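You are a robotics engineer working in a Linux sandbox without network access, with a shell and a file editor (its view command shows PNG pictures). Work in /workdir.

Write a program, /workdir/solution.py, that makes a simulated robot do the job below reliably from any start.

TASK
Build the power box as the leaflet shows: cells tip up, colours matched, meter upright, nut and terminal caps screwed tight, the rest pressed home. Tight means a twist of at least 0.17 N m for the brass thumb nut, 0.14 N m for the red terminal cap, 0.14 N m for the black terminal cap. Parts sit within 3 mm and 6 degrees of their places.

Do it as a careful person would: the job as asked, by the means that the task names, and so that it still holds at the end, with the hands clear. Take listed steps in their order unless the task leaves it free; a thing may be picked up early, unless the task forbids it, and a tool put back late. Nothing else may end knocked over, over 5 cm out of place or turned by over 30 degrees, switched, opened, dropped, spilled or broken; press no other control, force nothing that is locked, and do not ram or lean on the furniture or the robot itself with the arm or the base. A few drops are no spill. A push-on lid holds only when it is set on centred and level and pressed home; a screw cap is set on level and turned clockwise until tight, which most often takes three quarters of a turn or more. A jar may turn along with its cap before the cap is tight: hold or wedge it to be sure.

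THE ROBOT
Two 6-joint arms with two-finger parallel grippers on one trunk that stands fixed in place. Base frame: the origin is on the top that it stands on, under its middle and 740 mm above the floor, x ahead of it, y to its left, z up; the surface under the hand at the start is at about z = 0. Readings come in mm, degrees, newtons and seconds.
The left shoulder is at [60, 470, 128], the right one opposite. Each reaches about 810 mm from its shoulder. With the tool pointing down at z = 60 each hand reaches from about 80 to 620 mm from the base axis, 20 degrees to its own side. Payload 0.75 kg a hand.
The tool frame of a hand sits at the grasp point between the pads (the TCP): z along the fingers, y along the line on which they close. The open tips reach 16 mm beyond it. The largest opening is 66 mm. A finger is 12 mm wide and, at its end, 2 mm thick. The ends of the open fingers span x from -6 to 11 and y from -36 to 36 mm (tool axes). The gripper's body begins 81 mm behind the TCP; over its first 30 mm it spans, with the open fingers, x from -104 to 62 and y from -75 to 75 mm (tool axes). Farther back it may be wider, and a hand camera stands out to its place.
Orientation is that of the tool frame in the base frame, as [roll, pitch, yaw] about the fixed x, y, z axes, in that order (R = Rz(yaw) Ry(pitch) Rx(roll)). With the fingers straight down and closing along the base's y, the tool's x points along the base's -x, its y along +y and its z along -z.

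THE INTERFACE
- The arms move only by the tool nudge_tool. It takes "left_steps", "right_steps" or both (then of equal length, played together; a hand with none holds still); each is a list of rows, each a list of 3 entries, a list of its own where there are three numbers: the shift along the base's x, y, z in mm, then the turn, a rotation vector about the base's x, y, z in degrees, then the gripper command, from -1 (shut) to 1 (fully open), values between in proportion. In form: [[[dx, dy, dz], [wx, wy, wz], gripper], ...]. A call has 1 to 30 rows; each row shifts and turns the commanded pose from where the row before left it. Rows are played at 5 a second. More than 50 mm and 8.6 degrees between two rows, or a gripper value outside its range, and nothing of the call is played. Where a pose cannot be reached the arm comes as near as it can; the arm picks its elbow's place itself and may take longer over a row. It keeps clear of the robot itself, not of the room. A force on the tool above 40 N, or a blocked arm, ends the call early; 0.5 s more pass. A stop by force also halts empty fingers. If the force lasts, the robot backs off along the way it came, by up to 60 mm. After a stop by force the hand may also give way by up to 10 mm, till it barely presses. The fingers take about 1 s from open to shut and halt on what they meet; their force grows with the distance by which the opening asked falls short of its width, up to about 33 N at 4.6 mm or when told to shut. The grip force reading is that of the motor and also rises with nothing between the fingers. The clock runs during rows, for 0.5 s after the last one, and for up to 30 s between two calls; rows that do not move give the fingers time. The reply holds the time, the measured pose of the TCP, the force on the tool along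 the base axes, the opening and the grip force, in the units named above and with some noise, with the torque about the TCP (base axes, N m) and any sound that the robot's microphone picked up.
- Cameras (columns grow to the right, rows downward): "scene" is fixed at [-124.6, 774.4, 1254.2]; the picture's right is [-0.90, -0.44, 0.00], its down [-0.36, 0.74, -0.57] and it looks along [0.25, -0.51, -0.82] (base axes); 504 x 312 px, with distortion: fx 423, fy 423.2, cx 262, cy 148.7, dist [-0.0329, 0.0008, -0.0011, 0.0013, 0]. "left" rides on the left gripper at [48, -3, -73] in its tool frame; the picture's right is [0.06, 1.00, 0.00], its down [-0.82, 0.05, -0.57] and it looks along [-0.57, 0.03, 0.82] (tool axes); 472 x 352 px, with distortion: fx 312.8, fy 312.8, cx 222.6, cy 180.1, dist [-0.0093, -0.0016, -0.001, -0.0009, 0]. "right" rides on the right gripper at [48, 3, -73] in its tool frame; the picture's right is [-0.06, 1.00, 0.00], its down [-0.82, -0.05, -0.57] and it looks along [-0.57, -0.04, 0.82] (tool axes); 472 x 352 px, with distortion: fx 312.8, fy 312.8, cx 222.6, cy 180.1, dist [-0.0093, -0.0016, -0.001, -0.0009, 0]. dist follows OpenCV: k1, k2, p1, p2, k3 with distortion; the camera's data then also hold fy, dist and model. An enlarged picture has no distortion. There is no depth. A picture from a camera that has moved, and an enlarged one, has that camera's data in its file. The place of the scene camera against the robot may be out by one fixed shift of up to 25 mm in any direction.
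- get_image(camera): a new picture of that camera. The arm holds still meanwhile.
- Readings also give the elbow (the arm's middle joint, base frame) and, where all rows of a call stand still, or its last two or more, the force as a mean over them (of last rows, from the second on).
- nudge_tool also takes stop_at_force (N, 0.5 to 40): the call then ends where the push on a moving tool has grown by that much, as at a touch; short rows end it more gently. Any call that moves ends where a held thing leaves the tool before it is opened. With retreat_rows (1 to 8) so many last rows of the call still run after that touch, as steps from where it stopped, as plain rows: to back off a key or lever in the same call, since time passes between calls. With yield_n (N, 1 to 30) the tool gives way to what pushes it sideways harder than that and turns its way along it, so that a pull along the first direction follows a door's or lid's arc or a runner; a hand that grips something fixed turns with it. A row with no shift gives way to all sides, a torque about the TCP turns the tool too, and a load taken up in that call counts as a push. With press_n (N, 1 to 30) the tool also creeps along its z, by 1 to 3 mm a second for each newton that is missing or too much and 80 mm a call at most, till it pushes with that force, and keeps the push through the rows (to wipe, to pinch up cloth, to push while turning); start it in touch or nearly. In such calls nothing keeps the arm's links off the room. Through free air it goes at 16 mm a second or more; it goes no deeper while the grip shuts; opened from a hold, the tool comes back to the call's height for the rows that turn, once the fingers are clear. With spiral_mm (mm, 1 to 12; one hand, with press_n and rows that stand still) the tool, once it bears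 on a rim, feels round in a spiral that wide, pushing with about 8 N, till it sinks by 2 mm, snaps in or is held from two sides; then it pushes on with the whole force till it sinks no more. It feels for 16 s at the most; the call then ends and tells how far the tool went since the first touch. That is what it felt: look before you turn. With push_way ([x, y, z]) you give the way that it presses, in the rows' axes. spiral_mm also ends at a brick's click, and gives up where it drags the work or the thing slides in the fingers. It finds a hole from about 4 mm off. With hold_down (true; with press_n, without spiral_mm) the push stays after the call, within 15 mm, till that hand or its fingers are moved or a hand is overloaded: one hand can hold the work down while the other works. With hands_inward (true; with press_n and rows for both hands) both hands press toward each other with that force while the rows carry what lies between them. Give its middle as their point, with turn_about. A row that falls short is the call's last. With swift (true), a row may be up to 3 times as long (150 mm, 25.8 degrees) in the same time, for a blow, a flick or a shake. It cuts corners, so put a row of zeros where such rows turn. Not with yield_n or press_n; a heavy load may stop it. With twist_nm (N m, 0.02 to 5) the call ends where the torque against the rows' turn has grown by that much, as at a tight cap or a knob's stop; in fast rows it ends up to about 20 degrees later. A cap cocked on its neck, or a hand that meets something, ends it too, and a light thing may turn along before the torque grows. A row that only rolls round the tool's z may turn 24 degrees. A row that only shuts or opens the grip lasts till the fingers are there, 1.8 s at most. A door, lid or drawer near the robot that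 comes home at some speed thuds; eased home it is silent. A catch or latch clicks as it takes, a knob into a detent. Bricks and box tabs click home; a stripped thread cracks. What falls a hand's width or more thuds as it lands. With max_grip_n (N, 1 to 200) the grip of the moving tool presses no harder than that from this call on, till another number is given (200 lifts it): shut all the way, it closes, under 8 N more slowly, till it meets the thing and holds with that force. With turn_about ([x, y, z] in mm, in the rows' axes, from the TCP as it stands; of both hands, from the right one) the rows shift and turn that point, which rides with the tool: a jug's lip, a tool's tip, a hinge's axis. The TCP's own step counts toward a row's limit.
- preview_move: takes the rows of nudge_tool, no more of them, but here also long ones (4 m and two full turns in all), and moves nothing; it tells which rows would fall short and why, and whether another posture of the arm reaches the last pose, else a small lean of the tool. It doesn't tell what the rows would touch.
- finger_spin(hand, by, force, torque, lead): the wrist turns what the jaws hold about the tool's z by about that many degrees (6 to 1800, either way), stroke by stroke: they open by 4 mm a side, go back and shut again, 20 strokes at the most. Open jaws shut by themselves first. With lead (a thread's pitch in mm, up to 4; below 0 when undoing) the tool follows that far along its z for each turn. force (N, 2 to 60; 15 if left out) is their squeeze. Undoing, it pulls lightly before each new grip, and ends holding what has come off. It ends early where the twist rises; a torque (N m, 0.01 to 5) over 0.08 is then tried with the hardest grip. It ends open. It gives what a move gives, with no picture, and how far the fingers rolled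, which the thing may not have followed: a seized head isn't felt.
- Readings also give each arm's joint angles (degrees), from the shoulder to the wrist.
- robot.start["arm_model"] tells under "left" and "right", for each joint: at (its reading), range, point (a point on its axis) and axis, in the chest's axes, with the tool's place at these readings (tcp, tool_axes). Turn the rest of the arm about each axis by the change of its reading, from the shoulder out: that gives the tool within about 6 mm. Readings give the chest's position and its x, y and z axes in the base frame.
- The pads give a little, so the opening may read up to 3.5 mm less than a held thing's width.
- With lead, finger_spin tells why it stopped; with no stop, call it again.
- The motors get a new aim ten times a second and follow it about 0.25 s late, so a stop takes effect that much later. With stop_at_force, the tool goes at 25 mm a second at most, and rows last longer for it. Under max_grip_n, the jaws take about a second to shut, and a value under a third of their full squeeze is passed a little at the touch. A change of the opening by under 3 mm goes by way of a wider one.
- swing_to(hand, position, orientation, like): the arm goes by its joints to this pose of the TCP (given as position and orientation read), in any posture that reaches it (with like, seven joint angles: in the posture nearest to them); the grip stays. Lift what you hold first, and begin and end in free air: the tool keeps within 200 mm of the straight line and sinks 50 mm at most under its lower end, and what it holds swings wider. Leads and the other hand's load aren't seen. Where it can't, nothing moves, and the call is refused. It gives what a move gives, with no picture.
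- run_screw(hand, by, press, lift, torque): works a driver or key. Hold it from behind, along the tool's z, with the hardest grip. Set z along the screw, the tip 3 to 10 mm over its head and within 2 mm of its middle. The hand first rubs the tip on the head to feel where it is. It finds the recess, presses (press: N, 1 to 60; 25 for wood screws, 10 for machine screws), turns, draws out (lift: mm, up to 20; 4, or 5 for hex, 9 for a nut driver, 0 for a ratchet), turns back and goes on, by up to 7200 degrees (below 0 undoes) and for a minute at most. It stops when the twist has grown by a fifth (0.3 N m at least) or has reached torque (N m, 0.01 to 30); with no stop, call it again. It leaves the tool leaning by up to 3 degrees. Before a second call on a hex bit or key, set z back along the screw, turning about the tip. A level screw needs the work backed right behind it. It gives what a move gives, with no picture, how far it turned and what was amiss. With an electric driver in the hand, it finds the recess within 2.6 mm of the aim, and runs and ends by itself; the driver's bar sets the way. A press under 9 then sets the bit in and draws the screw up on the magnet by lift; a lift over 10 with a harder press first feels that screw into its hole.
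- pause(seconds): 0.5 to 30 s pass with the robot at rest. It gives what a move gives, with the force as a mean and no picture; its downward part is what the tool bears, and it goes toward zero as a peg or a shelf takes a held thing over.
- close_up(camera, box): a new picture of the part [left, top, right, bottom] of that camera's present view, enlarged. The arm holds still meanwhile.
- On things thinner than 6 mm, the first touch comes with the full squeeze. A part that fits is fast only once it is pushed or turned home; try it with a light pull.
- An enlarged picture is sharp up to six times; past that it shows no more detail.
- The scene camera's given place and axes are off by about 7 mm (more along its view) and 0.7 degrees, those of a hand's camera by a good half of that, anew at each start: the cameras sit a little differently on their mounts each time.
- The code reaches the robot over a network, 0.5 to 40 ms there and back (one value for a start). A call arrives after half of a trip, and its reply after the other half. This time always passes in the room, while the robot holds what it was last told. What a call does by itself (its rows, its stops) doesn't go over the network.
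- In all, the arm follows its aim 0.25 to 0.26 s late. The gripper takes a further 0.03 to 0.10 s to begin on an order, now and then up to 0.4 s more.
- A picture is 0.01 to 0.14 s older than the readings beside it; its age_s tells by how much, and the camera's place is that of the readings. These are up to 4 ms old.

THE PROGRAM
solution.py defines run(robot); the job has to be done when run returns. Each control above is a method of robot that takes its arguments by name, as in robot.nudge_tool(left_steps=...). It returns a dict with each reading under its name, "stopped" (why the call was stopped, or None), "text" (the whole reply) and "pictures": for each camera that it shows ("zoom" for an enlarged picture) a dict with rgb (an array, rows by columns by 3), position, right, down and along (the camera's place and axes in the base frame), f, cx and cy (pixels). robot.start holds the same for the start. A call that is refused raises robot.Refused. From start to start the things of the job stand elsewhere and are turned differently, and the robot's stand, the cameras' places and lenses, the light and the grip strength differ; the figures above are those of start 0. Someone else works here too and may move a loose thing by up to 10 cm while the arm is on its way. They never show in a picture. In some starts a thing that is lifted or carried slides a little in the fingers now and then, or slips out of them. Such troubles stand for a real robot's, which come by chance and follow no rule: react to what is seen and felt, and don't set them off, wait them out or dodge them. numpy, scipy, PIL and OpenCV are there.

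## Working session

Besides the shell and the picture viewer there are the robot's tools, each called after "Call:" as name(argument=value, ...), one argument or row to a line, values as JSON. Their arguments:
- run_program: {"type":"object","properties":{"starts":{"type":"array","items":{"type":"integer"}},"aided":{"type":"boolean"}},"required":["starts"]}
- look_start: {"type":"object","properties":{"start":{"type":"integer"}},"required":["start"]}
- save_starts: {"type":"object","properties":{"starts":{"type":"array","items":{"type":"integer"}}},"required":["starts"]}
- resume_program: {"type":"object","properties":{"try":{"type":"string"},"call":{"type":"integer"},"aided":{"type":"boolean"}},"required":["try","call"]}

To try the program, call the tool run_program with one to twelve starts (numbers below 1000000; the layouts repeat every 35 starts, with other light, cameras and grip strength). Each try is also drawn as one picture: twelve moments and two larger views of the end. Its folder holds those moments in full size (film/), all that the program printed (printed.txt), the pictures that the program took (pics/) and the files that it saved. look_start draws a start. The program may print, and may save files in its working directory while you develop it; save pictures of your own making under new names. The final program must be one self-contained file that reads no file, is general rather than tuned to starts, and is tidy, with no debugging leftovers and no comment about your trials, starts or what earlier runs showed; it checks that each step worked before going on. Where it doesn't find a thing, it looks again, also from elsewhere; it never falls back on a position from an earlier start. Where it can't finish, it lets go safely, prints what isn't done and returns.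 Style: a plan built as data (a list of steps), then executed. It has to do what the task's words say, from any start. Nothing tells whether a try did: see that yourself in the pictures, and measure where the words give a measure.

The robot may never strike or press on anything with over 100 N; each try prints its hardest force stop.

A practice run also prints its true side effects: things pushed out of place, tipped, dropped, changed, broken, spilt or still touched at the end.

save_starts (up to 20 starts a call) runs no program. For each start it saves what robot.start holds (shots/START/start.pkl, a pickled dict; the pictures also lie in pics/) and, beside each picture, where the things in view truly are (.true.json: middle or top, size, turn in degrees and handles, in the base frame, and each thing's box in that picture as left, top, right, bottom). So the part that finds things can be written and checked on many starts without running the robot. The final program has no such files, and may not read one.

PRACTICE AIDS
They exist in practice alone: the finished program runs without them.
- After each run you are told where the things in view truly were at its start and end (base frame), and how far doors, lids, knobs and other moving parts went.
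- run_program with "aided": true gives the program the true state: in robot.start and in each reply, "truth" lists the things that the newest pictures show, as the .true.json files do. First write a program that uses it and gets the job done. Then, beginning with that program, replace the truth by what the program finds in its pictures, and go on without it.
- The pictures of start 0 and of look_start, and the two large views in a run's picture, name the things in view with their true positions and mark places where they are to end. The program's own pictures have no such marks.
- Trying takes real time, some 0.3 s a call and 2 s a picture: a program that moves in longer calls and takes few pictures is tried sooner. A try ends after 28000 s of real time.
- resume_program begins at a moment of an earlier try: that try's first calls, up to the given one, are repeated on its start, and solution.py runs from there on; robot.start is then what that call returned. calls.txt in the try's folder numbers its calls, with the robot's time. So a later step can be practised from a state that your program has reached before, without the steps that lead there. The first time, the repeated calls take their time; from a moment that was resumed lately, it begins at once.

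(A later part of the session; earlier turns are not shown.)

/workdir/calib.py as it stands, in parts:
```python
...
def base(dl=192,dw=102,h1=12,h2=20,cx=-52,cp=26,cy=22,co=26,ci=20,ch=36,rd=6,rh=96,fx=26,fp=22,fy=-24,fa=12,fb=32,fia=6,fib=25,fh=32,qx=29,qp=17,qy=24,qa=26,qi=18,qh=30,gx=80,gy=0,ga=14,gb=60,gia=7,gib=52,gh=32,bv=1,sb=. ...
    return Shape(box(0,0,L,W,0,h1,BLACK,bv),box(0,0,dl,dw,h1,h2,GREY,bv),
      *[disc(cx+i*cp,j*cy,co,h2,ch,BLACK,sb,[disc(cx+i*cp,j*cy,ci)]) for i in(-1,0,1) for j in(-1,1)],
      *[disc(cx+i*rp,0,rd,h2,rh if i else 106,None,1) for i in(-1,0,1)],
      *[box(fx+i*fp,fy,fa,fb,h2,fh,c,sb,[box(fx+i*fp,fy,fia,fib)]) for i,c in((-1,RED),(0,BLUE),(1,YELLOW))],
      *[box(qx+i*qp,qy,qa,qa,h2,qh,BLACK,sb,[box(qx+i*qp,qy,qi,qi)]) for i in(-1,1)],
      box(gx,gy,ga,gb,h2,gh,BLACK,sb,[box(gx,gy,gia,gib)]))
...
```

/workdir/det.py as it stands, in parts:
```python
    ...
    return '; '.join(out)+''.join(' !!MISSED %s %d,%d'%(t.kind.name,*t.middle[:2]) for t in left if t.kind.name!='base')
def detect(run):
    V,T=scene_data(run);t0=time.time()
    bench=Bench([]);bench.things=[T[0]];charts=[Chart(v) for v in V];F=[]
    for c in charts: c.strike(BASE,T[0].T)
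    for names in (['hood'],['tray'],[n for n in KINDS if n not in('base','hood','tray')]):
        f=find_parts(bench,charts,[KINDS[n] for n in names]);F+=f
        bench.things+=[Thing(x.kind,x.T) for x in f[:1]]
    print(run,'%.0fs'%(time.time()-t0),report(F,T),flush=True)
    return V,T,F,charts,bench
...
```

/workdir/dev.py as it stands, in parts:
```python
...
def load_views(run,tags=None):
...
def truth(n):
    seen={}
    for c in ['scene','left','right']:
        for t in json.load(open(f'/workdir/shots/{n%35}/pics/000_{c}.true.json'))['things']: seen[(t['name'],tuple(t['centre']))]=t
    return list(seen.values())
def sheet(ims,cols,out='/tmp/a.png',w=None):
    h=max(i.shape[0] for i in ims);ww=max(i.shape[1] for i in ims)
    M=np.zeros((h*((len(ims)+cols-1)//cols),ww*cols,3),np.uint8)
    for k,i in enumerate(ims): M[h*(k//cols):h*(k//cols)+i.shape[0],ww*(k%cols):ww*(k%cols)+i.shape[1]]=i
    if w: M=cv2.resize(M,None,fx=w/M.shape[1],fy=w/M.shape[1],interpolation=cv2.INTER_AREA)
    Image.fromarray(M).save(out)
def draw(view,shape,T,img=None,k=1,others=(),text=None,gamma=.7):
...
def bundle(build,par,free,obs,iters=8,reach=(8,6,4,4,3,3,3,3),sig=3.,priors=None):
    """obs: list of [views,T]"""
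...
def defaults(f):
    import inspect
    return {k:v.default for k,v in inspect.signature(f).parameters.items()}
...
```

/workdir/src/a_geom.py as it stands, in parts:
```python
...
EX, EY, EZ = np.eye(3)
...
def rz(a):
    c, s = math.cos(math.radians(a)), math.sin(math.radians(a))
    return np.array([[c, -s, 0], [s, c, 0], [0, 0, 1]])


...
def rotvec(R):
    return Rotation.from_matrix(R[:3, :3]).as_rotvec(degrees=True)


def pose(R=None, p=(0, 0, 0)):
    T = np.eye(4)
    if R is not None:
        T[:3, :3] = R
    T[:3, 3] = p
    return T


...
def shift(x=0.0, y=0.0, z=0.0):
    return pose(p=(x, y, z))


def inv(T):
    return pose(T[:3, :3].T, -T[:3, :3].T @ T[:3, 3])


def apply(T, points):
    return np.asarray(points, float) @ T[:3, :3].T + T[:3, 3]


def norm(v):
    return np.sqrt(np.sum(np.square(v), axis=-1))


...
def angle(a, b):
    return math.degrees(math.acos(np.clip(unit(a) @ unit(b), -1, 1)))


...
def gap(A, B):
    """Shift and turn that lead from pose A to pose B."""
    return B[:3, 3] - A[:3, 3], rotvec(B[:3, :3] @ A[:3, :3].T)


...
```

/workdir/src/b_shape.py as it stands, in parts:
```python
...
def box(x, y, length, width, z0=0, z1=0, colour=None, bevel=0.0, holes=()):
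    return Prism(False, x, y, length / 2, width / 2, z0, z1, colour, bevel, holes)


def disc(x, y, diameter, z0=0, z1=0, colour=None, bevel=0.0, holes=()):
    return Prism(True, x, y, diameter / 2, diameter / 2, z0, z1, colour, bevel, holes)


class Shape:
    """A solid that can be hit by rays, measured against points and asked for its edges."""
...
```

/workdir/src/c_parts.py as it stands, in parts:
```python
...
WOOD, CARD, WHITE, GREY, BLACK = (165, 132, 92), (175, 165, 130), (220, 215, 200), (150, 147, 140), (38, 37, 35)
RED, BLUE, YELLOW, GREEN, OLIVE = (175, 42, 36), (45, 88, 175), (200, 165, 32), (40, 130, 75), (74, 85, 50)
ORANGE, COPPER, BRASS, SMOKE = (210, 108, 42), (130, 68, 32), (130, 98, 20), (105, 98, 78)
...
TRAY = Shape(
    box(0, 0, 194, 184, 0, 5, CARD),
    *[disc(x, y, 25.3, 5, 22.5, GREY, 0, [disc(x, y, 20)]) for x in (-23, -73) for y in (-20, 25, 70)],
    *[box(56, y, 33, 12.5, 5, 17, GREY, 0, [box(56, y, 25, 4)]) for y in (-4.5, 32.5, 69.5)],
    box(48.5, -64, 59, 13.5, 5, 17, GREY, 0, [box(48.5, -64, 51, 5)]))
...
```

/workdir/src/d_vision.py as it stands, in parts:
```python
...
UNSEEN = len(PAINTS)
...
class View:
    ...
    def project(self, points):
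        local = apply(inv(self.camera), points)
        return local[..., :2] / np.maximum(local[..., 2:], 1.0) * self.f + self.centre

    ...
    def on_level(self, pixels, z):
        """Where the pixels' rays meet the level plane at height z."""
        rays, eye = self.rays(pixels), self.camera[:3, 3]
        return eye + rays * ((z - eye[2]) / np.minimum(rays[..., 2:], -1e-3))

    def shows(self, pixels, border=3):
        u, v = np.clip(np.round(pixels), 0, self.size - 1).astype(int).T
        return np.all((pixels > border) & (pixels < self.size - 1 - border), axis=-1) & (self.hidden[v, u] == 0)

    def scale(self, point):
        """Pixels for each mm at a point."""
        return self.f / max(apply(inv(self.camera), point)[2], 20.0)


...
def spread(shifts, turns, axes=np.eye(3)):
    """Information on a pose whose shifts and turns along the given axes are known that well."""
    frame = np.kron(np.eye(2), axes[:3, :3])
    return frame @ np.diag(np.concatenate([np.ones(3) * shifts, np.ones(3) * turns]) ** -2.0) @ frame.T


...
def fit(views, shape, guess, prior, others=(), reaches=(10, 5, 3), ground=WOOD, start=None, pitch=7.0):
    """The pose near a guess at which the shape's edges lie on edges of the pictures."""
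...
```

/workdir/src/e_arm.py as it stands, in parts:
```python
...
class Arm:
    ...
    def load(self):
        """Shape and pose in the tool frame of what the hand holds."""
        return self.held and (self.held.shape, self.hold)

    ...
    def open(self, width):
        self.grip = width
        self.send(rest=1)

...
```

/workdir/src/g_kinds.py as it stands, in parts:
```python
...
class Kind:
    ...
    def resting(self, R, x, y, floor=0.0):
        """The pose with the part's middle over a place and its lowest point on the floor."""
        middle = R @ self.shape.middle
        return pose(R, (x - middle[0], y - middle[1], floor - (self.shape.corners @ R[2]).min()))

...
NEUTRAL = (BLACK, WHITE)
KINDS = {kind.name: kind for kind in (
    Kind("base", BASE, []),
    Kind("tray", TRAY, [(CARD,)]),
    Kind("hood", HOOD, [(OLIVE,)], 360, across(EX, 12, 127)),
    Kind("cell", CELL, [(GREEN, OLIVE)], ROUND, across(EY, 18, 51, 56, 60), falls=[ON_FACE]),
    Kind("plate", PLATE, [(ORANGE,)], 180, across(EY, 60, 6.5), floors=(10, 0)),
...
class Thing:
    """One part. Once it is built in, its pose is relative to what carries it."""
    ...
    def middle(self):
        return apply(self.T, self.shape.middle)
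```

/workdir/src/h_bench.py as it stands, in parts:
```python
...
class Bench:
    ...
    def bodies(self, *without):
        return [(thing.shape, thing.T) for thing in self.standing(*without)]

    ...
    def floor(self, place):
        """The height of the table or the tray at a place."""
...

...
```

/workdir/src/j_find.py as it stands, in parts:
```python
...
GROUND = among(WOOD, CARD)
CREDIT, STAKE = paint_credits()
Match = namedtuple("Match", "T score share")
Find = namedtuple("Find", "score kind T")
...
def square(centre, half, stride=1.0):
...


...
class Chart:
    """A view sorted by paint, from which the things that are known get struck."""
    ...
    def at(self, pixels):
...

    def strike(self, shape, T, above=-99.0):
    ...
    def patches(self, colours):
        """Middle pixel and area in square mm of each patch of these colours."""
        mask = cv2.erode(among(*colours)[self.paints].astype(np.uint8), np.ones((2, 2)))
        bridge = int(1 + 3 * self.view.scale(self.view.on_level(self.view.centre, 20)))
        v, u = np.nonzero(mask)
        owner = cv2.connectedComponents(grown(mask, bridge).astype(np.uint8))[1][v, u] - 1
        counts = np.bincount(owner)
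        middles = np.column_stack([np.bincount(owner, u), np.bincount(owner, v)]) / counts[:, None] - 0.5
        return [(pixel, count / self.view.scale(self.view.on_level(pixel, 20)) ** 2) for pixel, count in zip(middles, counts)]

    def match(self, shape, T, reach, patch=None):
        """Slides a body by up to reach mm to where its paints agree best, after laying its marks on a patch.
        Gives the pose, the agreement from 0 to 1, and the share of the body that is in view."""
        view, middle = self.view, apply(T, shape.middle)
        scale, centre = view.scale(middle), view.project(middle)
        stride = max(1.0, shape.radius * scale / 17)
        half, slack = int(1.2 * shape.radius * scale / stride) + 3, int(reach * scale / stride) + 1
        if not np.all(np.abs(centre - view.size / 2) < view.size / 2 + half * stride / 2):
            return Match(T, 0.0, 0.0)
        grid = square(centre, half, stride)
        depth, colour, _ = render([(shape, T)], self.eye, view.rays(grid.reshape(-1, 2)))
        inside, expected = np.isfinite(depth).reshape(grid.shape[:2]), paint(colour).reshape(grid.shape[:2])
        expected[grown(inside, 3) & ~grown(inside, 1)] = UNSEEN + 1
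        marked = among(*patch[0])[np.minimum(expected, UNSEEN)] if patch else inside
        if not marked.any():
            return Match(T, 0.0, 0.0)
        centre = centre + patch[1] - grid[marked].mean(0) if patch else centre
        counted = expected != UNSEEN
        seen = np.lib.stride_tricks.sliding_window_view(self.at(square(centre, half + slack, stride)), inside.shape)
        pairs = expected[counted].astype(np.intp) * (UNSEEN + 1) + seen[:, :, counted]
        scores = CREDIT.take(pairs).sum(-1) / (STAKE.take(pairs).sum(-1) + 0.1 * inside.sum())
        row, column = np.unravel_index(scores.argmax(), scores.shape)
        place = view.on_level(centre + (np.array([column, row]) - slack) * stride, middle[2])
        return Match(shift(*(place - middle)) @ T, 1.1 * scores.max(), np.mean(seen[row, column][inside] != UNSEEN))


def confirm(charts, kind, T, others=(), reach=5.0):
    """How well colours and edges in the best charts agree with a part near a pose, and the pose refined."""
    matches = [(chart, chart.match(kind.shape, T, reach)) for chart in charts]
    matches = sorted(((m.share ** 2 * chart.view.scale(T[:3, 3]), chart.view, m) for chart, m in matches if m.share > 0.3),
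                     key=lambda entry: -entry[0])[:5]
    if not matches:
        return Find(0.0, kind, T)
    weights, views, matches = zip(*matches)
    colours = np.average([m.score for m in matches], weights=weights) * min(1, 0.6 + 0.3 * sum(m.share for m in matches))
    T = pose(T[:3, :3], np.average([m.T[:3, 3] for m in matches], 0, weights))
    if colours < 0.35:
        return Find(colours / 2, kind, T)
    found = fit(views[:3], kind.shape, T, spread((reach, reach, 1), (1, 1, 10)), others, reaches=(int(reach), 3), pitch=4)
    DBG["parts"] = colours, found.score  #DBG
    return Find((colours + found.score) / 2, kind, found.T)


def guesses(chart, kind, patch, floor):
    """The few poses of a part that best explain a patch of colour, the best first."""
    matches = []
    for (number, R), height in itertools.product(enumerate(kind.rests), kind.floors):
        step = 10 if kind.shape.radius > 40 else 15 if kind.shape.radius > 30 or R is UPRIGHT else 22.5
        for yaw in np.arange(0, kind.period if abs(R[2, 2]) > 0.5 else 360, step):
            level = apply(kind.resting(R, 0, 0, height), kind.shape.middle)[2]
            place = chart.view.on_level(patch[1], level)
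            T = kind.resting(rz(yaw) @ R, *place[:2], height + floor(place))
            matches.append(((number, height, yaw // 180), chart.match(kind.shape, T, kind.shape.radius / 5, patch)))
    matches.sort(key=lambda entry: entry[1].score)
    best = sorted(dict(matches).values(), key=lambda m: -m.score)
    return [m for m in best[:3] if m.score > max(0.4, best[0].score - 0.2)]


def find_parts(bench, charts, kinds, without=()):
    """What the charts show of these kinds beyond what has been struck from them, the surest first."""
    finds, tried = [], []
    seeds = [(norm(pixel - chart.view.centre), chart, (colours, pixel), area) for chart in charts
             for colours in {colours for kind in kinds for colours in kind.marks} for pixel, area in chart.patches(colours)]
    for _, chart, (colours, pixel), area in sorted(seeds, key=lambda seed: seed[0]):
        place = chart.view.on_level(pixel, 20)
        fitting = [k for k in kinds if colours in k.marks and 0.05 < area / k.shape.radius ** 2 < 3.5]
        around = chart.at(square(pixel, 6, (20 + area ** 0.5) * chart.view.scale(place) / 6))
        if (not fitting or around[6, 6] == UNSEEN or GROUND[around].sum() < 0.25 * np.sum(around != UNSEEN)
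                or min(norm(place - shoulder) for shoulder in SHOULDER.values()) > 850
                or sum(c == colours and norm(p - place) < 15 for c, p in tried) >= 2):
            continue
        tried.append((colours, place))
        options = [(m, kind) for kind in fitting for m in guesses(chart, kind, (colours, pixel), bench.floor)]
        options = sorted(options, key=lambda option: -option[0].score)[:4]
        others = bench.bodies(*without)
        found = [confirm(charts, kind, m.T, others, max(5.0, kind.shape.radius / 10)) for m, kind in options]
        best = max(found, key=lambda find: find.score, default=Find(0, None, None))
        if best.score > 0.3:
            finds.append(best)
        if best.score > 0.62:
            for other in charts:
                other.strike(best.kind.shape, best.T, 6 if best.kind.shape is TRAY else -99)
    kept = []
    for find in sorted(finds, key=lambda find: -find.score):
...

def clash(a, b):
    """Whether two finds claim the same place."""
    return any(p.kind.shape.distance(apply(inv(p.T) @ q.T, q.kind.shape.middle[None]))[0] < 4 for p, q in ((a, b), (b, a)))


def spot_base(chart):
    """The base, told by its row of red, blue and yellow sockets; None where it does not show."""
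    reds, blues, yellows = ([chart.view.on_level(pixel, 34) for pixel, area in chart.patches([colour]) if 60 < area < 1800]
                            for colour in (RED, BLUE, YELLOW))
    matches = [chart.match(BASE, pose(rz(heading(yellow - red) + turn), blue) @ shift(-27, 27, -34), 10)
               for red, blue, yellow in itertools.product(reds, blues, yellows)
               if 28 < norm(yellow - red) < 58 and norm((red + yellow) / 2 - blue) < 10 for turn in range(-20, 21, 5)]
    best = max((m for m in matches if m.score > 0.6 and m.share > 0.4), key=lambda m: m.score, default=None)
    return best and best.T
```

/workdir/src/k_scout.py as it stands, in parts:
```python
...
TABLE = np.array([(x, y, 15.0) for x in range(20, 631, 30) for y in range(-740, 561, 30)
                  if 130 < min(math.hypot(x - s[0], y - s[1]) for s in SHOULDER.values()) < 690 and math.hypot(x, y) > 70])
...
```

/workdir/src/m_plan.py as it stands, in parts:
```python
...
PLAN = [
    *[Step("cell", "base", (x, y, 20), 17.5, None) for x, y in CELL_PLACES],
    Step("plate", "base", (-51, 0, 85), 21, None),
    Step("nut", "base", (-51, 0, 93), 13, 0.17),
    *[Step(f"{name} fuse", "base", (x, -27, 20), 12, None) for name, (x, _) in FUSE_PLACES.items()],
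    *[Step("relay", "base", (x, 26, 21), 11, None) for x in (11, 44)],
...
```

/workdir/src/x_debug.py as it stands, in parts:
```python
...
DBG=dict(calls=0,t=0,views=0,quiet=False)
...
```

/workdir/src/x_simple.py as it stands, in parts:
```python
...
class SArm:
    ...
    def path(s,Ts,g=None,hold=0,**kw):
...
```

```bash
cd /workdir
for d in runs/019_*; do echo $d $(grep -h "mount" $d/log.txt | awk '{print $5}') $(grep -h "calib" $d/log.txt | cut -c1-120) $(grep -c survey $d/log.txt) $(grep -c 'slack -[1-9][0-9]' $d/log.txt); done
```

```text
runs/019_start37 0.72 0.7 39 48.8 calib [0.95 0.48 1.32 1.24 1.02 0.79 2.65 0.82 3.41 0.92] [344.1 -3.6 0.0 | 0.0 0.0 -89.3] 9 0
runs/019_start38 0.75 0.65 39 43.9 calib [1.48 3.37 1.92 1.63 2.62 2.79 1.12 1.73 1.33 1.64] [345.9 7.3 0.0 | 0.0 0.0 87.1] 10 0
runs/019_start40 0.73 0.72 39 43.3 calib [1.24 2.2 1.18 1.32 1.21 3.35 3.22 2.74 2.83 5.08] [277.4 -80.1 0.0 | 0.0 0.0 -85.7] 9 0
runs/019_start42 0.72 0.71 39 39.9 calib [1.41 1.1 1.85 1.35 1.63 1.57 1.25 1.64 1.58 1.79] [408.7 -189.3 0.0 | 0.0 0.0 -107.4] 10 0
runs/019_start43 0.7 0.64 39 44.0 calib [1.92 1.22 0.65 1.4 3.46 2.51 0.8 1.74 1.94 1.64] [346.4 45.6 0.0 | 0.0 0.0 -89.1] 9 0
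runs/019_start47 0.66 0.7 39 43.8 calib [2.5 1.79 1.83 3.55 1.55 2.53 2.03 1.33 1.77 1.99] [352.2 -10.2 0.0 | 0.0 0.0 -89.8] 10 0
runs/019_start48 0.69 0.68 39 45.2 calib [0.84 1.4 0.97 1.14 1.1 1.55 0.27 1.22 0.85 1.2 ] [401.6 -26.6 0.0 | 0.0 0.0 -104.6] 10 0
runs/019_start55 0.7 0.72 39 45.2 calib [2.06 2.14 1.85 1.6 1.96 1.63 1.29 1.64 1.72 1.44] [264.6 23.7 0.0 | 0.0 0.0 -38.6] 10 0
runs/019_start56 0.79 0.68 39 44.5 calib [1.3 2.37 1.9 3.54 2.81 1.22 0.73 1.18 1.27 1.18] [372.3 25.0 0.0 | 0.0 0.0 -96.3] 10 0
runs/019_start61 0.77 0.73 39 44.1 calib [0.7 1.26 1.8 0.96 1.43 1.27 0.92 1.45 1.17 0.76] [342.1 -30.6 0.0 | 0.0 0.0 -156.8] 9 0
runs/019_start63 0.74 0.77 39 46.1 calib [1.77 1.36 1.61 1.71 2.17 1.99 4.29 2.27 3. 0.92] [295.6 38.7 0.0 | 0.0 0.0 -90.6] 10 0
runs/019_start64 0.68 0.69 41 44.2 calib [1.45 0.94 0.52 1.05 2.01 1.84 0.65 1.66 2.49 1.16] [217.0 -80.6 0.0 | 0.0 0.0 -23.0] 10 0
```

```bash
cd /workdir && python3 - <<'E'
p='/workdir/src/j_find.py';s=open(p).read()
a=s.index('def confirm(');b=s.index('def clash(')
s=s[:a]+'''def guesses(chart, kind, patch, floor):
    """The few poses of a part whose paints best explain a patch."""
    matches = []
    for (number, R), height in itertools.product(enumerate(kind.rests), kind.floors):
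        place = chart.view.on_level(patch.pixel, apply(kind.resting(R, 0, 0, height), kind.shape.middle)[2])
        for yaw in range(0, kind.period if abs(R[2, 2]) > 0.5 else 360, 10 if kind.shape.radius > 40 else 15):
            T = kind.resting(rz(yaw) @ R, *place[:2], height + floor(place))
            matches.append(((number, height, yaw // 45), chart.match(kind.shape, T, kind.shape.radius / 5, patch)))
    matches.sort(key=lambda entry: entry[1].score)
    return sorted(dict(matches).values(), key=lambda m: -m.score)


def identify(bench, chart, kinds, patch):
    """The part and pose whose paints and edges best explain a patch; None if there is none."""
    options = sorted(((m.score + 0.05 * (m.T[2, 2] > 0.9), kind, m.T) for kind in kinds
                      for m in guesses(chart, kind, patch, bench.floor)[:6]), key=lambda option: -option[0])
    finds, others = [], bench.bodies()
    for score, kind, T in options[:10]:
        if score > max(0.4, options[0][0] - 0.25):
            found = fit([chart.view], kind.shape, T, spread((8, 8, 1), (1.5, 1.5, 12)), others, reaches=(10, 6, 3), pitch=5)
            colours = chart.match(kind.shape, found.T, 0)
            finds.append(Find((colours.score + found.score) / 2 * min(1, 0.5 + 0.7 * colours.share), kind, found.T))
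            DBG.setdefault("alt", []).append((kind.name, found.T, colours.score, found.score, colours.share))  #DBG
    return max(finds, key=lambda find: find.score, default=None)


def leads(chart, kinds):
    """The patches that lie on the table and could be parts of these kinds, each with the kinds that suit it."""
    found = []
    for colours in sorted({colours for kind in kinds for colours in kind.marks}, key=lambda colours: colours == NEUTRAL):
        for patch in chart.patches(colours):
            place = chart.view.on_level(patch.pixel, 20)
            suited = [kind for kind in kinds if colours in kind.marks and 0.08 < patch.area / kind.shape.radius ** 2 < 3.5]
            around = chart.at(square(patch.pixel, 6, (20 + patch.area ** 0.5) * chart.view.scale(place) / 6))
            if suited and GROUND[around].sum() > 0.25 * np.sum(around != UNSEEN) and norm(TABLE - place).min() < 150:
                found.append((patch, suited))
    return found


'''+s[b:]
s=s.replace('''        return [(pixel, count / self.view.scale(self.view.on_level(pixel, 20)) ** 2) for pixel, count in zip(middles, counts)]''','''        return [Patch(colours, pixel, count / self.view.scale(self.view.on_level(pixel, 20)) ** 2)
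                for pixel, count in zip(middles, counts)]''').replace('Match = named','Patch = namedtuple("Patch", "colours pixel area")\nMatch = named').replace('patch[0]','patch.colours').replace('patch[1]','patch.pixel').replace('for pixel, area in chart.patches([colour])','for _, pixel, area in chart.patches([colour])')
open(p,'w').write(s)
p='/workdir/dev.py';s=open(p).read()
s=s.replace("open(f'/workdir/shots/{n%35}/","open(f'/workdir/shots/{n if os.path.exists(f\"/workdir/shots/{n}\") else n%35}/")
s+='''S19=[37,38,40,42,43,47,48,55,56,61,63,64]
def survey_data(s,run='019'):
    base,G=pickle.load(open(f'runs/{run}_start{s}/base.pkl','rb'));out=[]
    for v in load_views(f'{run}_start{s}'):
        v.arm.gains=G[v.hand]
        if not np.abs(v.errors[:6]).max(): continue
        if v.f<320: out.append((v,[]))
        else: out[-1][1].append(v)
    T=[t for t in map(thing_from_truth,truth(s)) if t];d=base[:3,3]-T[0].T[:3,3]
    for t in T: t.T=shift(*d)@t.T
    return base,out,T
'''
open(p,'w').write(s)
p='/workdir/det.py';s=open(p).read()
s=s[:s.index('def detect')]+'''def detect(s):
    base,V,T=survey_data(s);t0=time.time();bench=Bench([]);bench.things=[Thing(KINDS['base'],base)];R=[]
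    def chart(v):
        c=Chart(v)
        for t in bench.things: c.strike(t.shape,t.T,6 if t.shape is TRAY else -99)
        return c
    for n in('hood','tray'):
        F=[identify(bench,c,k,p) for v,_ in V for c in [chart(v)] for p,k in leads(c,[KINDS[n]]) if p.area>6000];F=sorted([f for f in F if f],key=lambda f:-f.score)
        print(s,n,['%.2f %.0f/%.0f'%(f.score,*map(norm,gap(f.T,F[0].T))) for f in F]);bench.things.append(Thing(F[0].kind,F[0].T))
    small=[k for n,k in KINDS.items() if n not in('base','hood','tray')];t1=time.time()
    for v,Z in V:
        for z in Z:
            c=chart(z);L=[(p,k) for p,k in leads(c,small) if norm(p.pixel-z.centre)<25]
            for p,k in L:
                DBG['alt']=[];f=identify(bench,c,k,p);R.append((z.number,z.on_level(p.pixel,20),f and (f.score,f.kind.name,f.T),DBG['alt']))
    print(s,'%.0f %.0fs'%(t1-t0,time.time()-t1),len(R),flush=True);pickle.dump(R,open(f'/tmp/det{s}.pkl','wb'))
if __name__=='__main__':
    for s in sys.argv[1:]: detect(int(s))
'''
open(p,'w').write(s)
E
cat > detrep.py <<'E'
from dev import *
good={};bad=[]
for s in S19:
    if not os.path.exists(f'/tmp/det{s}.pkl'): continue
    base=pickle.load(open(f'runs/019_start{s}/base.pkl','rb'))[0];T=[t for t in map(thing_from_truth,truth(s)) if t];d=base[:3,3]-T[0].T[:3,3]
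    for t in T: t.T=shift(*d)@t.T
    R=pickle.load(open(f'/tmp/det{s}.pkl','rb'));best={t:0 for t in T if t.kind.name not in('base','hood')}
    for n,place,f,alt in R:
        if not f: continue
        sc,name,X=f;k=KINDS[name];m=apply(X,k.shape.middle);t=min(T,key=lambda t:norm(t.middle-m));d=norm(t.middle-m)
        a=angle(t.T[:3,2],X[:3,2]) if k.period==15 else min(norm(rotvec(inv(t.T)@X@pose(rz(j)))) for j in range(0,360,k.period))
        if abs(t.T[2,2])<.999: a=abs(angle(t.T[:3,2],EZ)-angle(X[:3,2],EZ))
        if d<20:
            if t.kind is k and d<7 and a<12: good.setdefault(name,[]).append(sc);best[t]=max(best[t],sc)
            else: bad.append((sc,s,n,name,'is '+t.kind.name,round(d),round(a)))
        elif sum(u.kind is k for u in T)>=sum(p.part==name for p in PLAN) and name!='wider nut': bad.append((sc,s,n,name,'false',m[:2].round()))
        else: good.setdefault(name+'?',[]).append(sc)
    for t,b in best.items():
        if b<.55: print('weak',s,t.kind.name,t.middle.round(),round(b,2))
for k,x in sorted(good.items()): print(k,len(x),np.percentile(x,[0,10,50,100]))
for b in sorted(bad,key=lambda b:-b[0])[:int(sys.argv[1])]: print('%.2f'%b[0],*b[1:])
E
export OMP_NUM_THREADS=1 OPENBLAS_NUM_THREADS=1; ./py det.py 37 38 40 & ./py det.py 55 56 64; wait; ./py detrep.py 25
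```

```text
37 hood ['0.73 0/0', '0.72 1/0', '0.61 2/0']
37 tray ['0.78 0/0', '0.78 1/1', '0.76 1/0', '0.34 982/91']
37 1 5s 0
55 hood ['0.65 0/0', '0.63 9/4', '0.23 46/132', '0.20 46/85']
55 tray ['0.72 0/0', '0.71 2/1', '0.70 3/1', '0.51 7/2', '0.43 365/123', '0.40 274/91', '0.23 31/30']
55 2 6s 2
38 hood ['0.55 0/0', '0.55 2/0', '0.33 30/22']
38 tray ['0.75 0/0', '0.74 2/1', '0.73 2/1', '0.39 27/2', '0.23 961/165', '0.22 903/138', '0.21 952/103']
38 2 5s 0
56 hood ['0.74 0/0', '0.70 3/2', '0.68 1/1', '0.50 5/2']
56 tray ['0.76 0/0', '0.72 3/2', '0.69 1/1', '0.58 3/2']
56 1 6s 2
40 hood ['0.67 0/0', '0.33 13/180', '0.21 59/107']
40 tray ['0.81 0/0', '0.77 1/2', '0.74 1/1', '0.68 2/1', '0.31 21/15']
40 1 6s 0
64 hood ['0.62 0/0', '0.59 1/1', '0.45 7/2', '0.41 15/2']
64 tray ['0.78 0/0', '0.77 1/1', '0.76 1/1', '0.60 3/2', '0.34 994/31', '0.29 959/178', '0.28 284/71']
64 2 4s 0
weak 37 cell [236. 146.  32.] 0
weak 37 cell [452.  54.  32.] 0
weak 37 cell [232. -93.  32.] 0
weak 37 cell [248.  44.  32.] 0
weak 37 cell [249.  94.  32.] 0
weak 37 plate [ 262. -197.   14.] 0
weak 37 nut [118. -42.   8.] 0
weak 37 red fuse [377. 127.   4.] 0
weak 37 blue fuse [486.  11.  16.] 0
weak 37 yellow fuse [251. -26.  16.] 0
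weak 37 relay [184. -95.  18.] 0
weak 37 relay [147.  92.  18.] 0
weak 37 charger [409. 221.  32.] 0
weak 37 meter [ 234. -338.   13.] 0
weak 38 cell [ 47. 108.  32.] 0
weak 38 cell [270. 268.  38.] 0
weak 38 cell [245.  33.  32.] 0
weak 38 cell [192. 136.  32.] 0
weak 38 cell [ 69. 176.  32.] 0
weak 38 cell [203. 326.  38.] 0
weak 38 plate [ 185. -148.   14.] 0
weak 38 nut [188.   1.   8.] 0
weak 38 red fuse [288. 400.  16.] 0
weak 38 blue fuse [236.  98.  16.] 0
weak 38 yellow fuse [397. 241.  16.] 0
weak 38 relay [321. 235.  24.] 0
weak 38 charger [129.  94.   8.] 0
weak 38 meter [  90. -207.   13.] 0
weak 40 cell [123. 306.  32.] 0
weak 40 cell [242. 317.   8.] 0
weak 40 cell [ 55. 202.  32.] 0
weak 40 cell [386. 233.  38.] 0
weak 40 plate [ 250. -286.   14.] 0
weak 40 nut [ 235. -450.    8.] 0
weak 40 red fuse [401.  55.  16.] 0
weak 40 blue fuse [373. -19.  16.] 0
weak 40 yellow fuse [149. -84.  16.] 0
weak 40 relay [128.  15.  18.] 0
weak 40 relay [420.   7.  18.] 0
weak 40 charger [329. 333.   8.] 0
weak 40 meter [  95. -123.   13.] 0
weak 40 outlet [ 538. -266.   13.] 0
weak 55 cell [385. 371.   8.] 0
weak 55 cell [288. 369.   8.] 0
weak 55 cell [370. 411.   8.] 0
weak 55 cell [449. 185.  32.] 0
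weak 55 cell [193. 302.  32.] 0
weak 55 cell [449. 135.  32.] 0
weak 55 plate [ 336. -223.   14.] 0
weak 55 nut [ 456. -108.    8.] 0
weak 55 red fuse [403. 213.  22.] 0
weak 55 yellow fuse [197. 185.  16.] 0
weak 55 relay [479. 264.  13.] 0
weak 55 relay [120. 252.  18.] 0
weak 55 outlet [ 222. -198.   13.] 0
weak 56 cell [183. 134.  32.] 0
weak 56 cell [513. 298.  32.] 0
weak 56 cell [571. 332.  32.] 0
weak 56 cell [271. 398.  32.] 0
weak 56 cell [122. 140.  32.] 0
weak 56 cell [253. 164.  38.] 0
weak 56 plate [ 314. -165.   14.] 0
weak 56 nut [ 456. -133.    8.] 0
weak 56 red fuse [192. 225.  16.] 0
weak 56 blue fuse [ 86. -10.  16.] 0
weak 56 yellow fuse [266.   8.  16.] 0
weak 56 relay [166. 274.  18.] 0
weak 56 relay [479. 234.  13.] 0
weak 56 charger [187.  19.   8.] 0
weak 64 cell [243. 309.  32.] 0
weak 64 cell [201.  52.  32.] 0
weak 64 cell [468.  93.  32.] 0
weak 64 cell [387. 231.  38.] 0
weak 64 cell [305. 306.  32.] 0
weak 64 cell [398. -34.  32.] 0
weak 64 plate [ 261. -238.   14.] 0
weak 64 nut [ 294. -403.    8.] 0
weak 64 red fuse [112.  52.  16.] 0
weak 64 blue fuse [485. 205.  16.] 0
weak 64 yellow fuse [226. 269.   6.] 0
weak 64 relay [444. -81.  18.] 0
weak 64 relay [509. 290.  18.] 0
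weak 64 charger [417.  78.  30.] 0
black cap? 2 [0.29 0.31 0.35 0.4 ]
charger 1 [0.56 0.56 0.56 0.56]
0.59 55 28 meter is charger 11 92
```

```bash
cd /workdir && sed -i 's/self.view.on_level(self.view.centre, 20)/self.view.on_level(self.view.size \/ 2, 20)/' src/j_find.py && sed -i 's/if norm(p.pixel-z.centre)<25\]/];m=min([norm(p.pixel-z.size\/2) for p,k in L],default=0);L=[(p,k) for p,k in L if norm(p.pixel-z.size\/2)<m+25]/' det.py && sed -i "s/^        print(s,n,\['%.2f %.0f.*for f in F\]);/        /" det.py && cat py; ./py det.py 37 38 40 42 43 47 & ./py det.py 48 55 56 61 63 64; wait; ./py detrep.py 40 | tail -80
```

```text
#!/bin/bash
cd /workdir; OMP_NUM_THREADS=1 OPENBLAS_NUM_THREADS=1 PYTHONPATH=$PYTHONPATH:/workdir exec python3 "$@"
37 1 28s 106
48 1 37s 135
38 2 29s 119
55 2 37s 160
40 1 34s 140
56 1 33s 133
42 1 30s 132
61 1 19s 84
43 1 30s 128
63 1 30s 126
47 2 32s 132
64 2 35s 142
weak 43 cell [289. 465.  32.] 0
weak 48 cell [ 43. 190.  32.] 0.51
weak 48 cell [297. 396.  32.] 0.52
weak 48 nut [ 247. -286.    8.] 0
weak 48 yellow fuse [323. 286.  24.] 0
weak 55 yellow fuse [197. 185.  16.] 0
weak 55 relay [479. 264.  13.] 0
weak 55 outlet [ 222. -198.   13.] 0.54
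weak 56 cell [122. 140.  32.] 0
weak 56 cell [253. 164.  38.] 0.55
weak 61 cell [104. -50.  32.] 0.53
weak 61 nut [ 204. -190.    8.] 0
weak 61 relay [485. 154.  13.] 0
weak 63 cell [48. 91. 32.] 0
weak 63 cell [120.   1.  32.] 0.46
weak 63 cell [172.  14.  32.] 0.53
weak 63 nut [  19. -138.    8.] 0
weak 63 red fuse [386. 394.  22.] 0
weak 64 cell [243. 309.  32.] 0.51
weak 64 yellow fuse [226. 269.   6.] 0
weak 64 charger [417.  78.  30.] 0
black cap? 128 [0.17 0.28 0.42 0.78]
blue fuse 27 [0.66 0.68 0.79 0.88]
blue fuse? 2 [0.6  0.61 0.66 0.71]
cell 198 [0.28 0.47 0.65 0.87]
cell? 20 [0.47 0.5  0.59 0.74]
charger 52 [0.51 0.58 0.67 0.76]
knob? 42 [0.29 0.45 0.76 0.87]
meter 4 [0.72 0.72 0.76 0.8 ]
meter? 120 [0.27 0.33 0.46 0.81]
nut 15 [0.55 0.6  0.72 0.81]
outlet 3 [0.54 0.6  0.83 0.86]
outlet? 19 [0.41 0.49 0.87 0.95]
plate 27 [0.48 0.56 0.66 0.85]
red cap? 30 [0.23 0.69 0.76 0.83]
red fuse 31 [0.57 0.66 0.76 0.9 ]
relay 44 [0.57 0.63 0.73 0.83]
relay? 8 [0.39 0.45 0.54 0.78]
wider nut? 23 [0.28 0.4  0.6  0.71]
yellow fuse 18 [0.63 0.65 0.76 0.81]
0.79 48 35 red cap is red fuse 10 2
0.78 40 30 blue fuse is blue fuse 12 89
0.77 47 62 blue fuse is blue fuse 3 90
0.74 61 40 nut is nut 6 85
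0.74 38 118 red fuse is red fuse 4 91
0.74 48 52 red fuse is red fuse 11 1
0.73 48 56 red fuse is red fuse 11 2
0.73 48 54 red fuse is red fuse 11 1
0.72 40 96 cell is cell 8 2
0.72 55 63 red fuse is red fuse 5 94
0.70 55 32 red fuse is red fuse 3 90
0.68 56 27 relay is relay 6 84
0.67 47 48 yellow fuse is yellow fuse 8 90
0.63 40 109 meter false [299. 326.]
0.61 63 55 charger is charger 10 4
0.61 42 46 blue fuse false [ 395. -425.]
0.60 55 157 nut false [457. 576.]
0.59 40 108 meter false [298. 326.]
0.59 55 28 meter is charger 11 92
0.58 61 63 yellow fuse false [449. 577.]
0.57 56 47 nut false [453. 509.]
0.57 64 114 blue fuse is blue fuse 13 116
0.57 38 108 yellow fuse false [402. 558.]
0.56 63 99 red fuse is red fuse 11 87
0.56 37 50 yellow fuse is yellow fuse 3 179
0.56 56 118 nut false [451. 577.]
0.56 63 110 red fuse is red fuse 11 88
0.55 37 72 relay false [ 29. 381.]
0.55 48 59 black cap is relay 11 91
0.55 61 96 black cap is relay 11 0
0.55 47 125 meter is charger 17 86
0.55 43 118 nut false [448. 562.]
0.55 61 110 black cap is relay 8 91
0.55 63 100 red fuse is red fuse 11 87
0.55 56 46 nut false [455. 513.]
0.55 56 24 nut false [453. 509.]
0.55 55 58 meter is charger 14 178
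0.55 37 92 meter is charger 12 85
0.54 56 44 meter is charger 14 88
0.54 55 54 yellow fuse is yellow fuse 6 179
```

```bash
cd /workdir && cat > detshow.py <<'E'
from dev import *
ims=[]
for a in sys.argv[1:]:
    s,*r=a.split(':');R=pickle.load(open(f'/tmp/det{s}.pkl','rb'))
    if len(r)==2:
        c=np.array([*map(float,r),20]);V=[v for v in load_views(f'019_start{s}',lambda d,n:d['f']>900 and n>21) if np.all(np.abs(v.project(c)-v.size/2)<v.size/2)]
        if not V: print('never zoomed',a);continue
        v=min(V,key=lambda v:norm(v.project(c)-v.size/2));e=min([x for x in R if x[0]==v.number and norm(x[1]-c)<30],key=lambda x:norm(x[1]-c),default=(0,c,None,[]))
    else:
        v=load_views(f'019_start{s}',lambda d,n:n==int(r[0]))[0];e=min([x for x in R if x[0]==v.number],key=lambda x:norm(v.project(x[1])-v.size/2))
    im=draw(v,None,None)
    if e[2]: draw(v,KINDS[e[2][1]].shape,e[2][2],im)
    im=cv2.getRectSubPix(im,(230,230),tuple(map(float,v.project(e[1]))))
    for i,t in enumerate([f'{s}:{v.number}']+['%s %s %.2f %.2f %.1f'%(x[0],'up' if x[1][2,2]>.7 else 'ly' if x[1][2,2]>-.7 else 'dn',*x[2:]) for x in sorted(e[3],key=lambda x:-x[2]-x[3])[:2]]): cv2.putText(im,t,(2,12+13*i),0,.42,(255,255,0),1,cv2.LINE_AA)
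    ims.append(im)
sheet(ims,6)
E
./py detshow.py 48:35 40:30 47:62 61:40 38:118 48:52 55:63 56:27 47:48 40:109 63:55 42:46 55:157 64:114 63:99 37:72 48:247:-286 48:323:286 55:197:185 55:479:264 61:485:154 64:226:269 64:417:78 63:19:-138 43:289:465 56:122:140 63:48:91 63:120:1 48:43:190 55:222:-198
```

```text
(no output)
```

View /tmp/a.png

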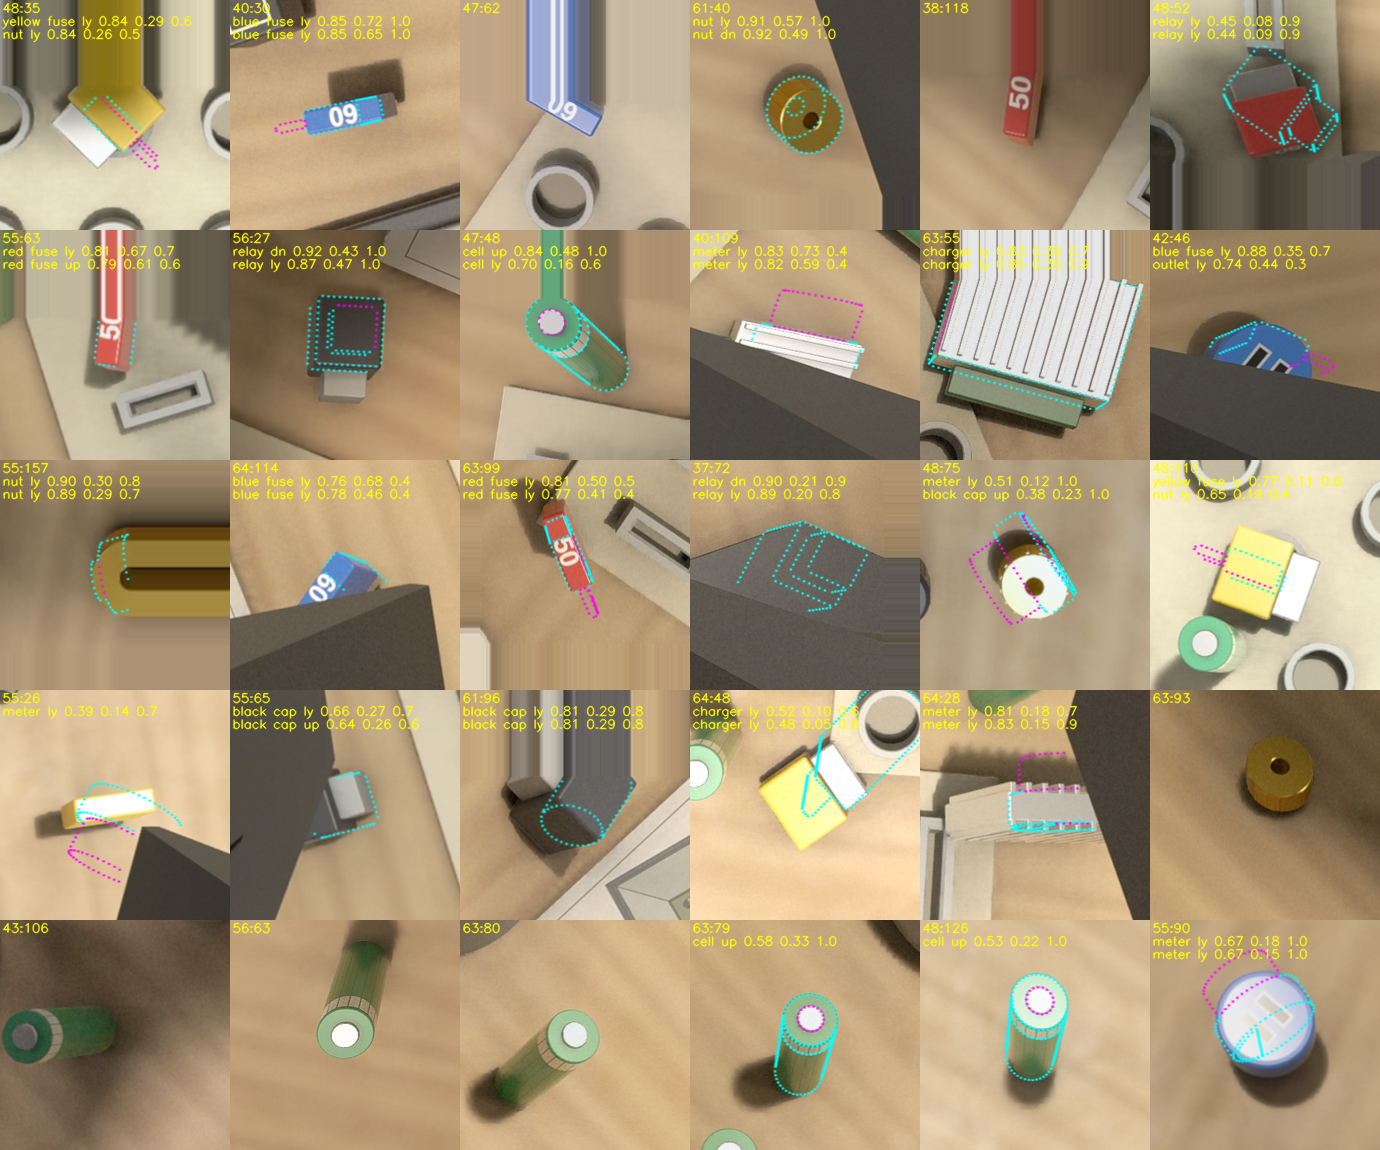

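```bash
cd /workdir && cat > /tmp/t.py <<'E'
from dev import *
O={}
for s in S19:
    R=[r for r in pickle.load(open(f'/tmp/det{s}.pkl','rb')) if r[2] and r[2][0]>.6];V={v.number:v for v in load_views(f'019_start{s}',lambda d,n:n in[r[0] for r in R if r[2][1]!='cell' or n%5==0])}
    for n,p,(sc,name,T),alt in R:
        if n in V and (T[2,2]>.9 or name=='charger') and V[n].shows(V[n].project(apply(T,KINDS[name].shape.corners))).all() and len(O.setdefault(name,[]))<25: O[name].append([[V[n]],T])
def cyl(c):
    return lambda d=24,h=20,bv=2: Shape(disc(0,0,d,0,h-4,c),disc(0,0,d,h-4,h,c,bv))
def cyl(c):
    return lambda d=24,h=20,bv=2: Shape(disc(0,0,d,0,h,c,bv))
def nut(d=25,z=5,h=15,hd=7.2,bv=0): return Shape(disc(0,0,d,z,h,BRASS,bv,[disc(0,0,hd)]),disc(0,0,14,0,z,BRASS,0,[disc(0,0,hd)]))
def wn(d=30,z=3,h=20,hd=8,bv=0): return nut(d,z,h,hd,bv)
def ch(t=16,L=66,z=12,h=55,a=4,b=50,bv=1): return Shape(box(0,0,t,L,z,h,GREY,bv),box(0,0,a,b,0,z,GREEN,.3))
def rl(w=25,z=11,h=36,a=16,bv=2): return Shape(box(0,0,w,w,z,h,BLACK,bv),box(0,0,a,a,0,z,GREY,.5),box(0,0,16.8,16.8,h,h+.1,WHITE,0,[box(0,0,14.2,14.2)]))
for name,g in(('red cap',cyl(RED)),('black cap',cyl(BLACK)),('knob',cyl(ORANGE)),('nut',nut),('wider nut',wn),('charger',ch),('relay',rl)):
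    print(name,len(O[name]),end=' ');bundle(g,defaults(g),list(defaults(g)),O[name],priors=spread((9,9,1),(.5,.5,10)),iters=6)
E
./py /tmp/t.py; grep -h "terminal\|knob" runs/014*/log.txt | grep -o "('[a-z ]*\(cap\|knob\)', ([0-9., ]*))" | sort | uniq
```

```text
red cap 16 score 0.68 d=24.8 h=22.1 bv=4.4
black cap 8 score 0.55 d=24.4 h=20.7 bv=3.2
knob 25 score 0.72 d=22.1 h=17.1 bv=0.8
nut 11 score 0.61 d=25.0 z=6.2 h=15.9 hd=6.8 bv=0.6
wider nut 11 score 0.51 d=29.8 z=3.0 h=17.8 hd=8.8 bv=1.8
charger 25 score 0.44 t=15.5 L=64.7 z=11.8 h=54.8 a=4.5 b=50.2 bv=0.1
relay 25 score 0.70 w=24.7 z=10.1 h=35.9 a=16.0 bv=1.5
```

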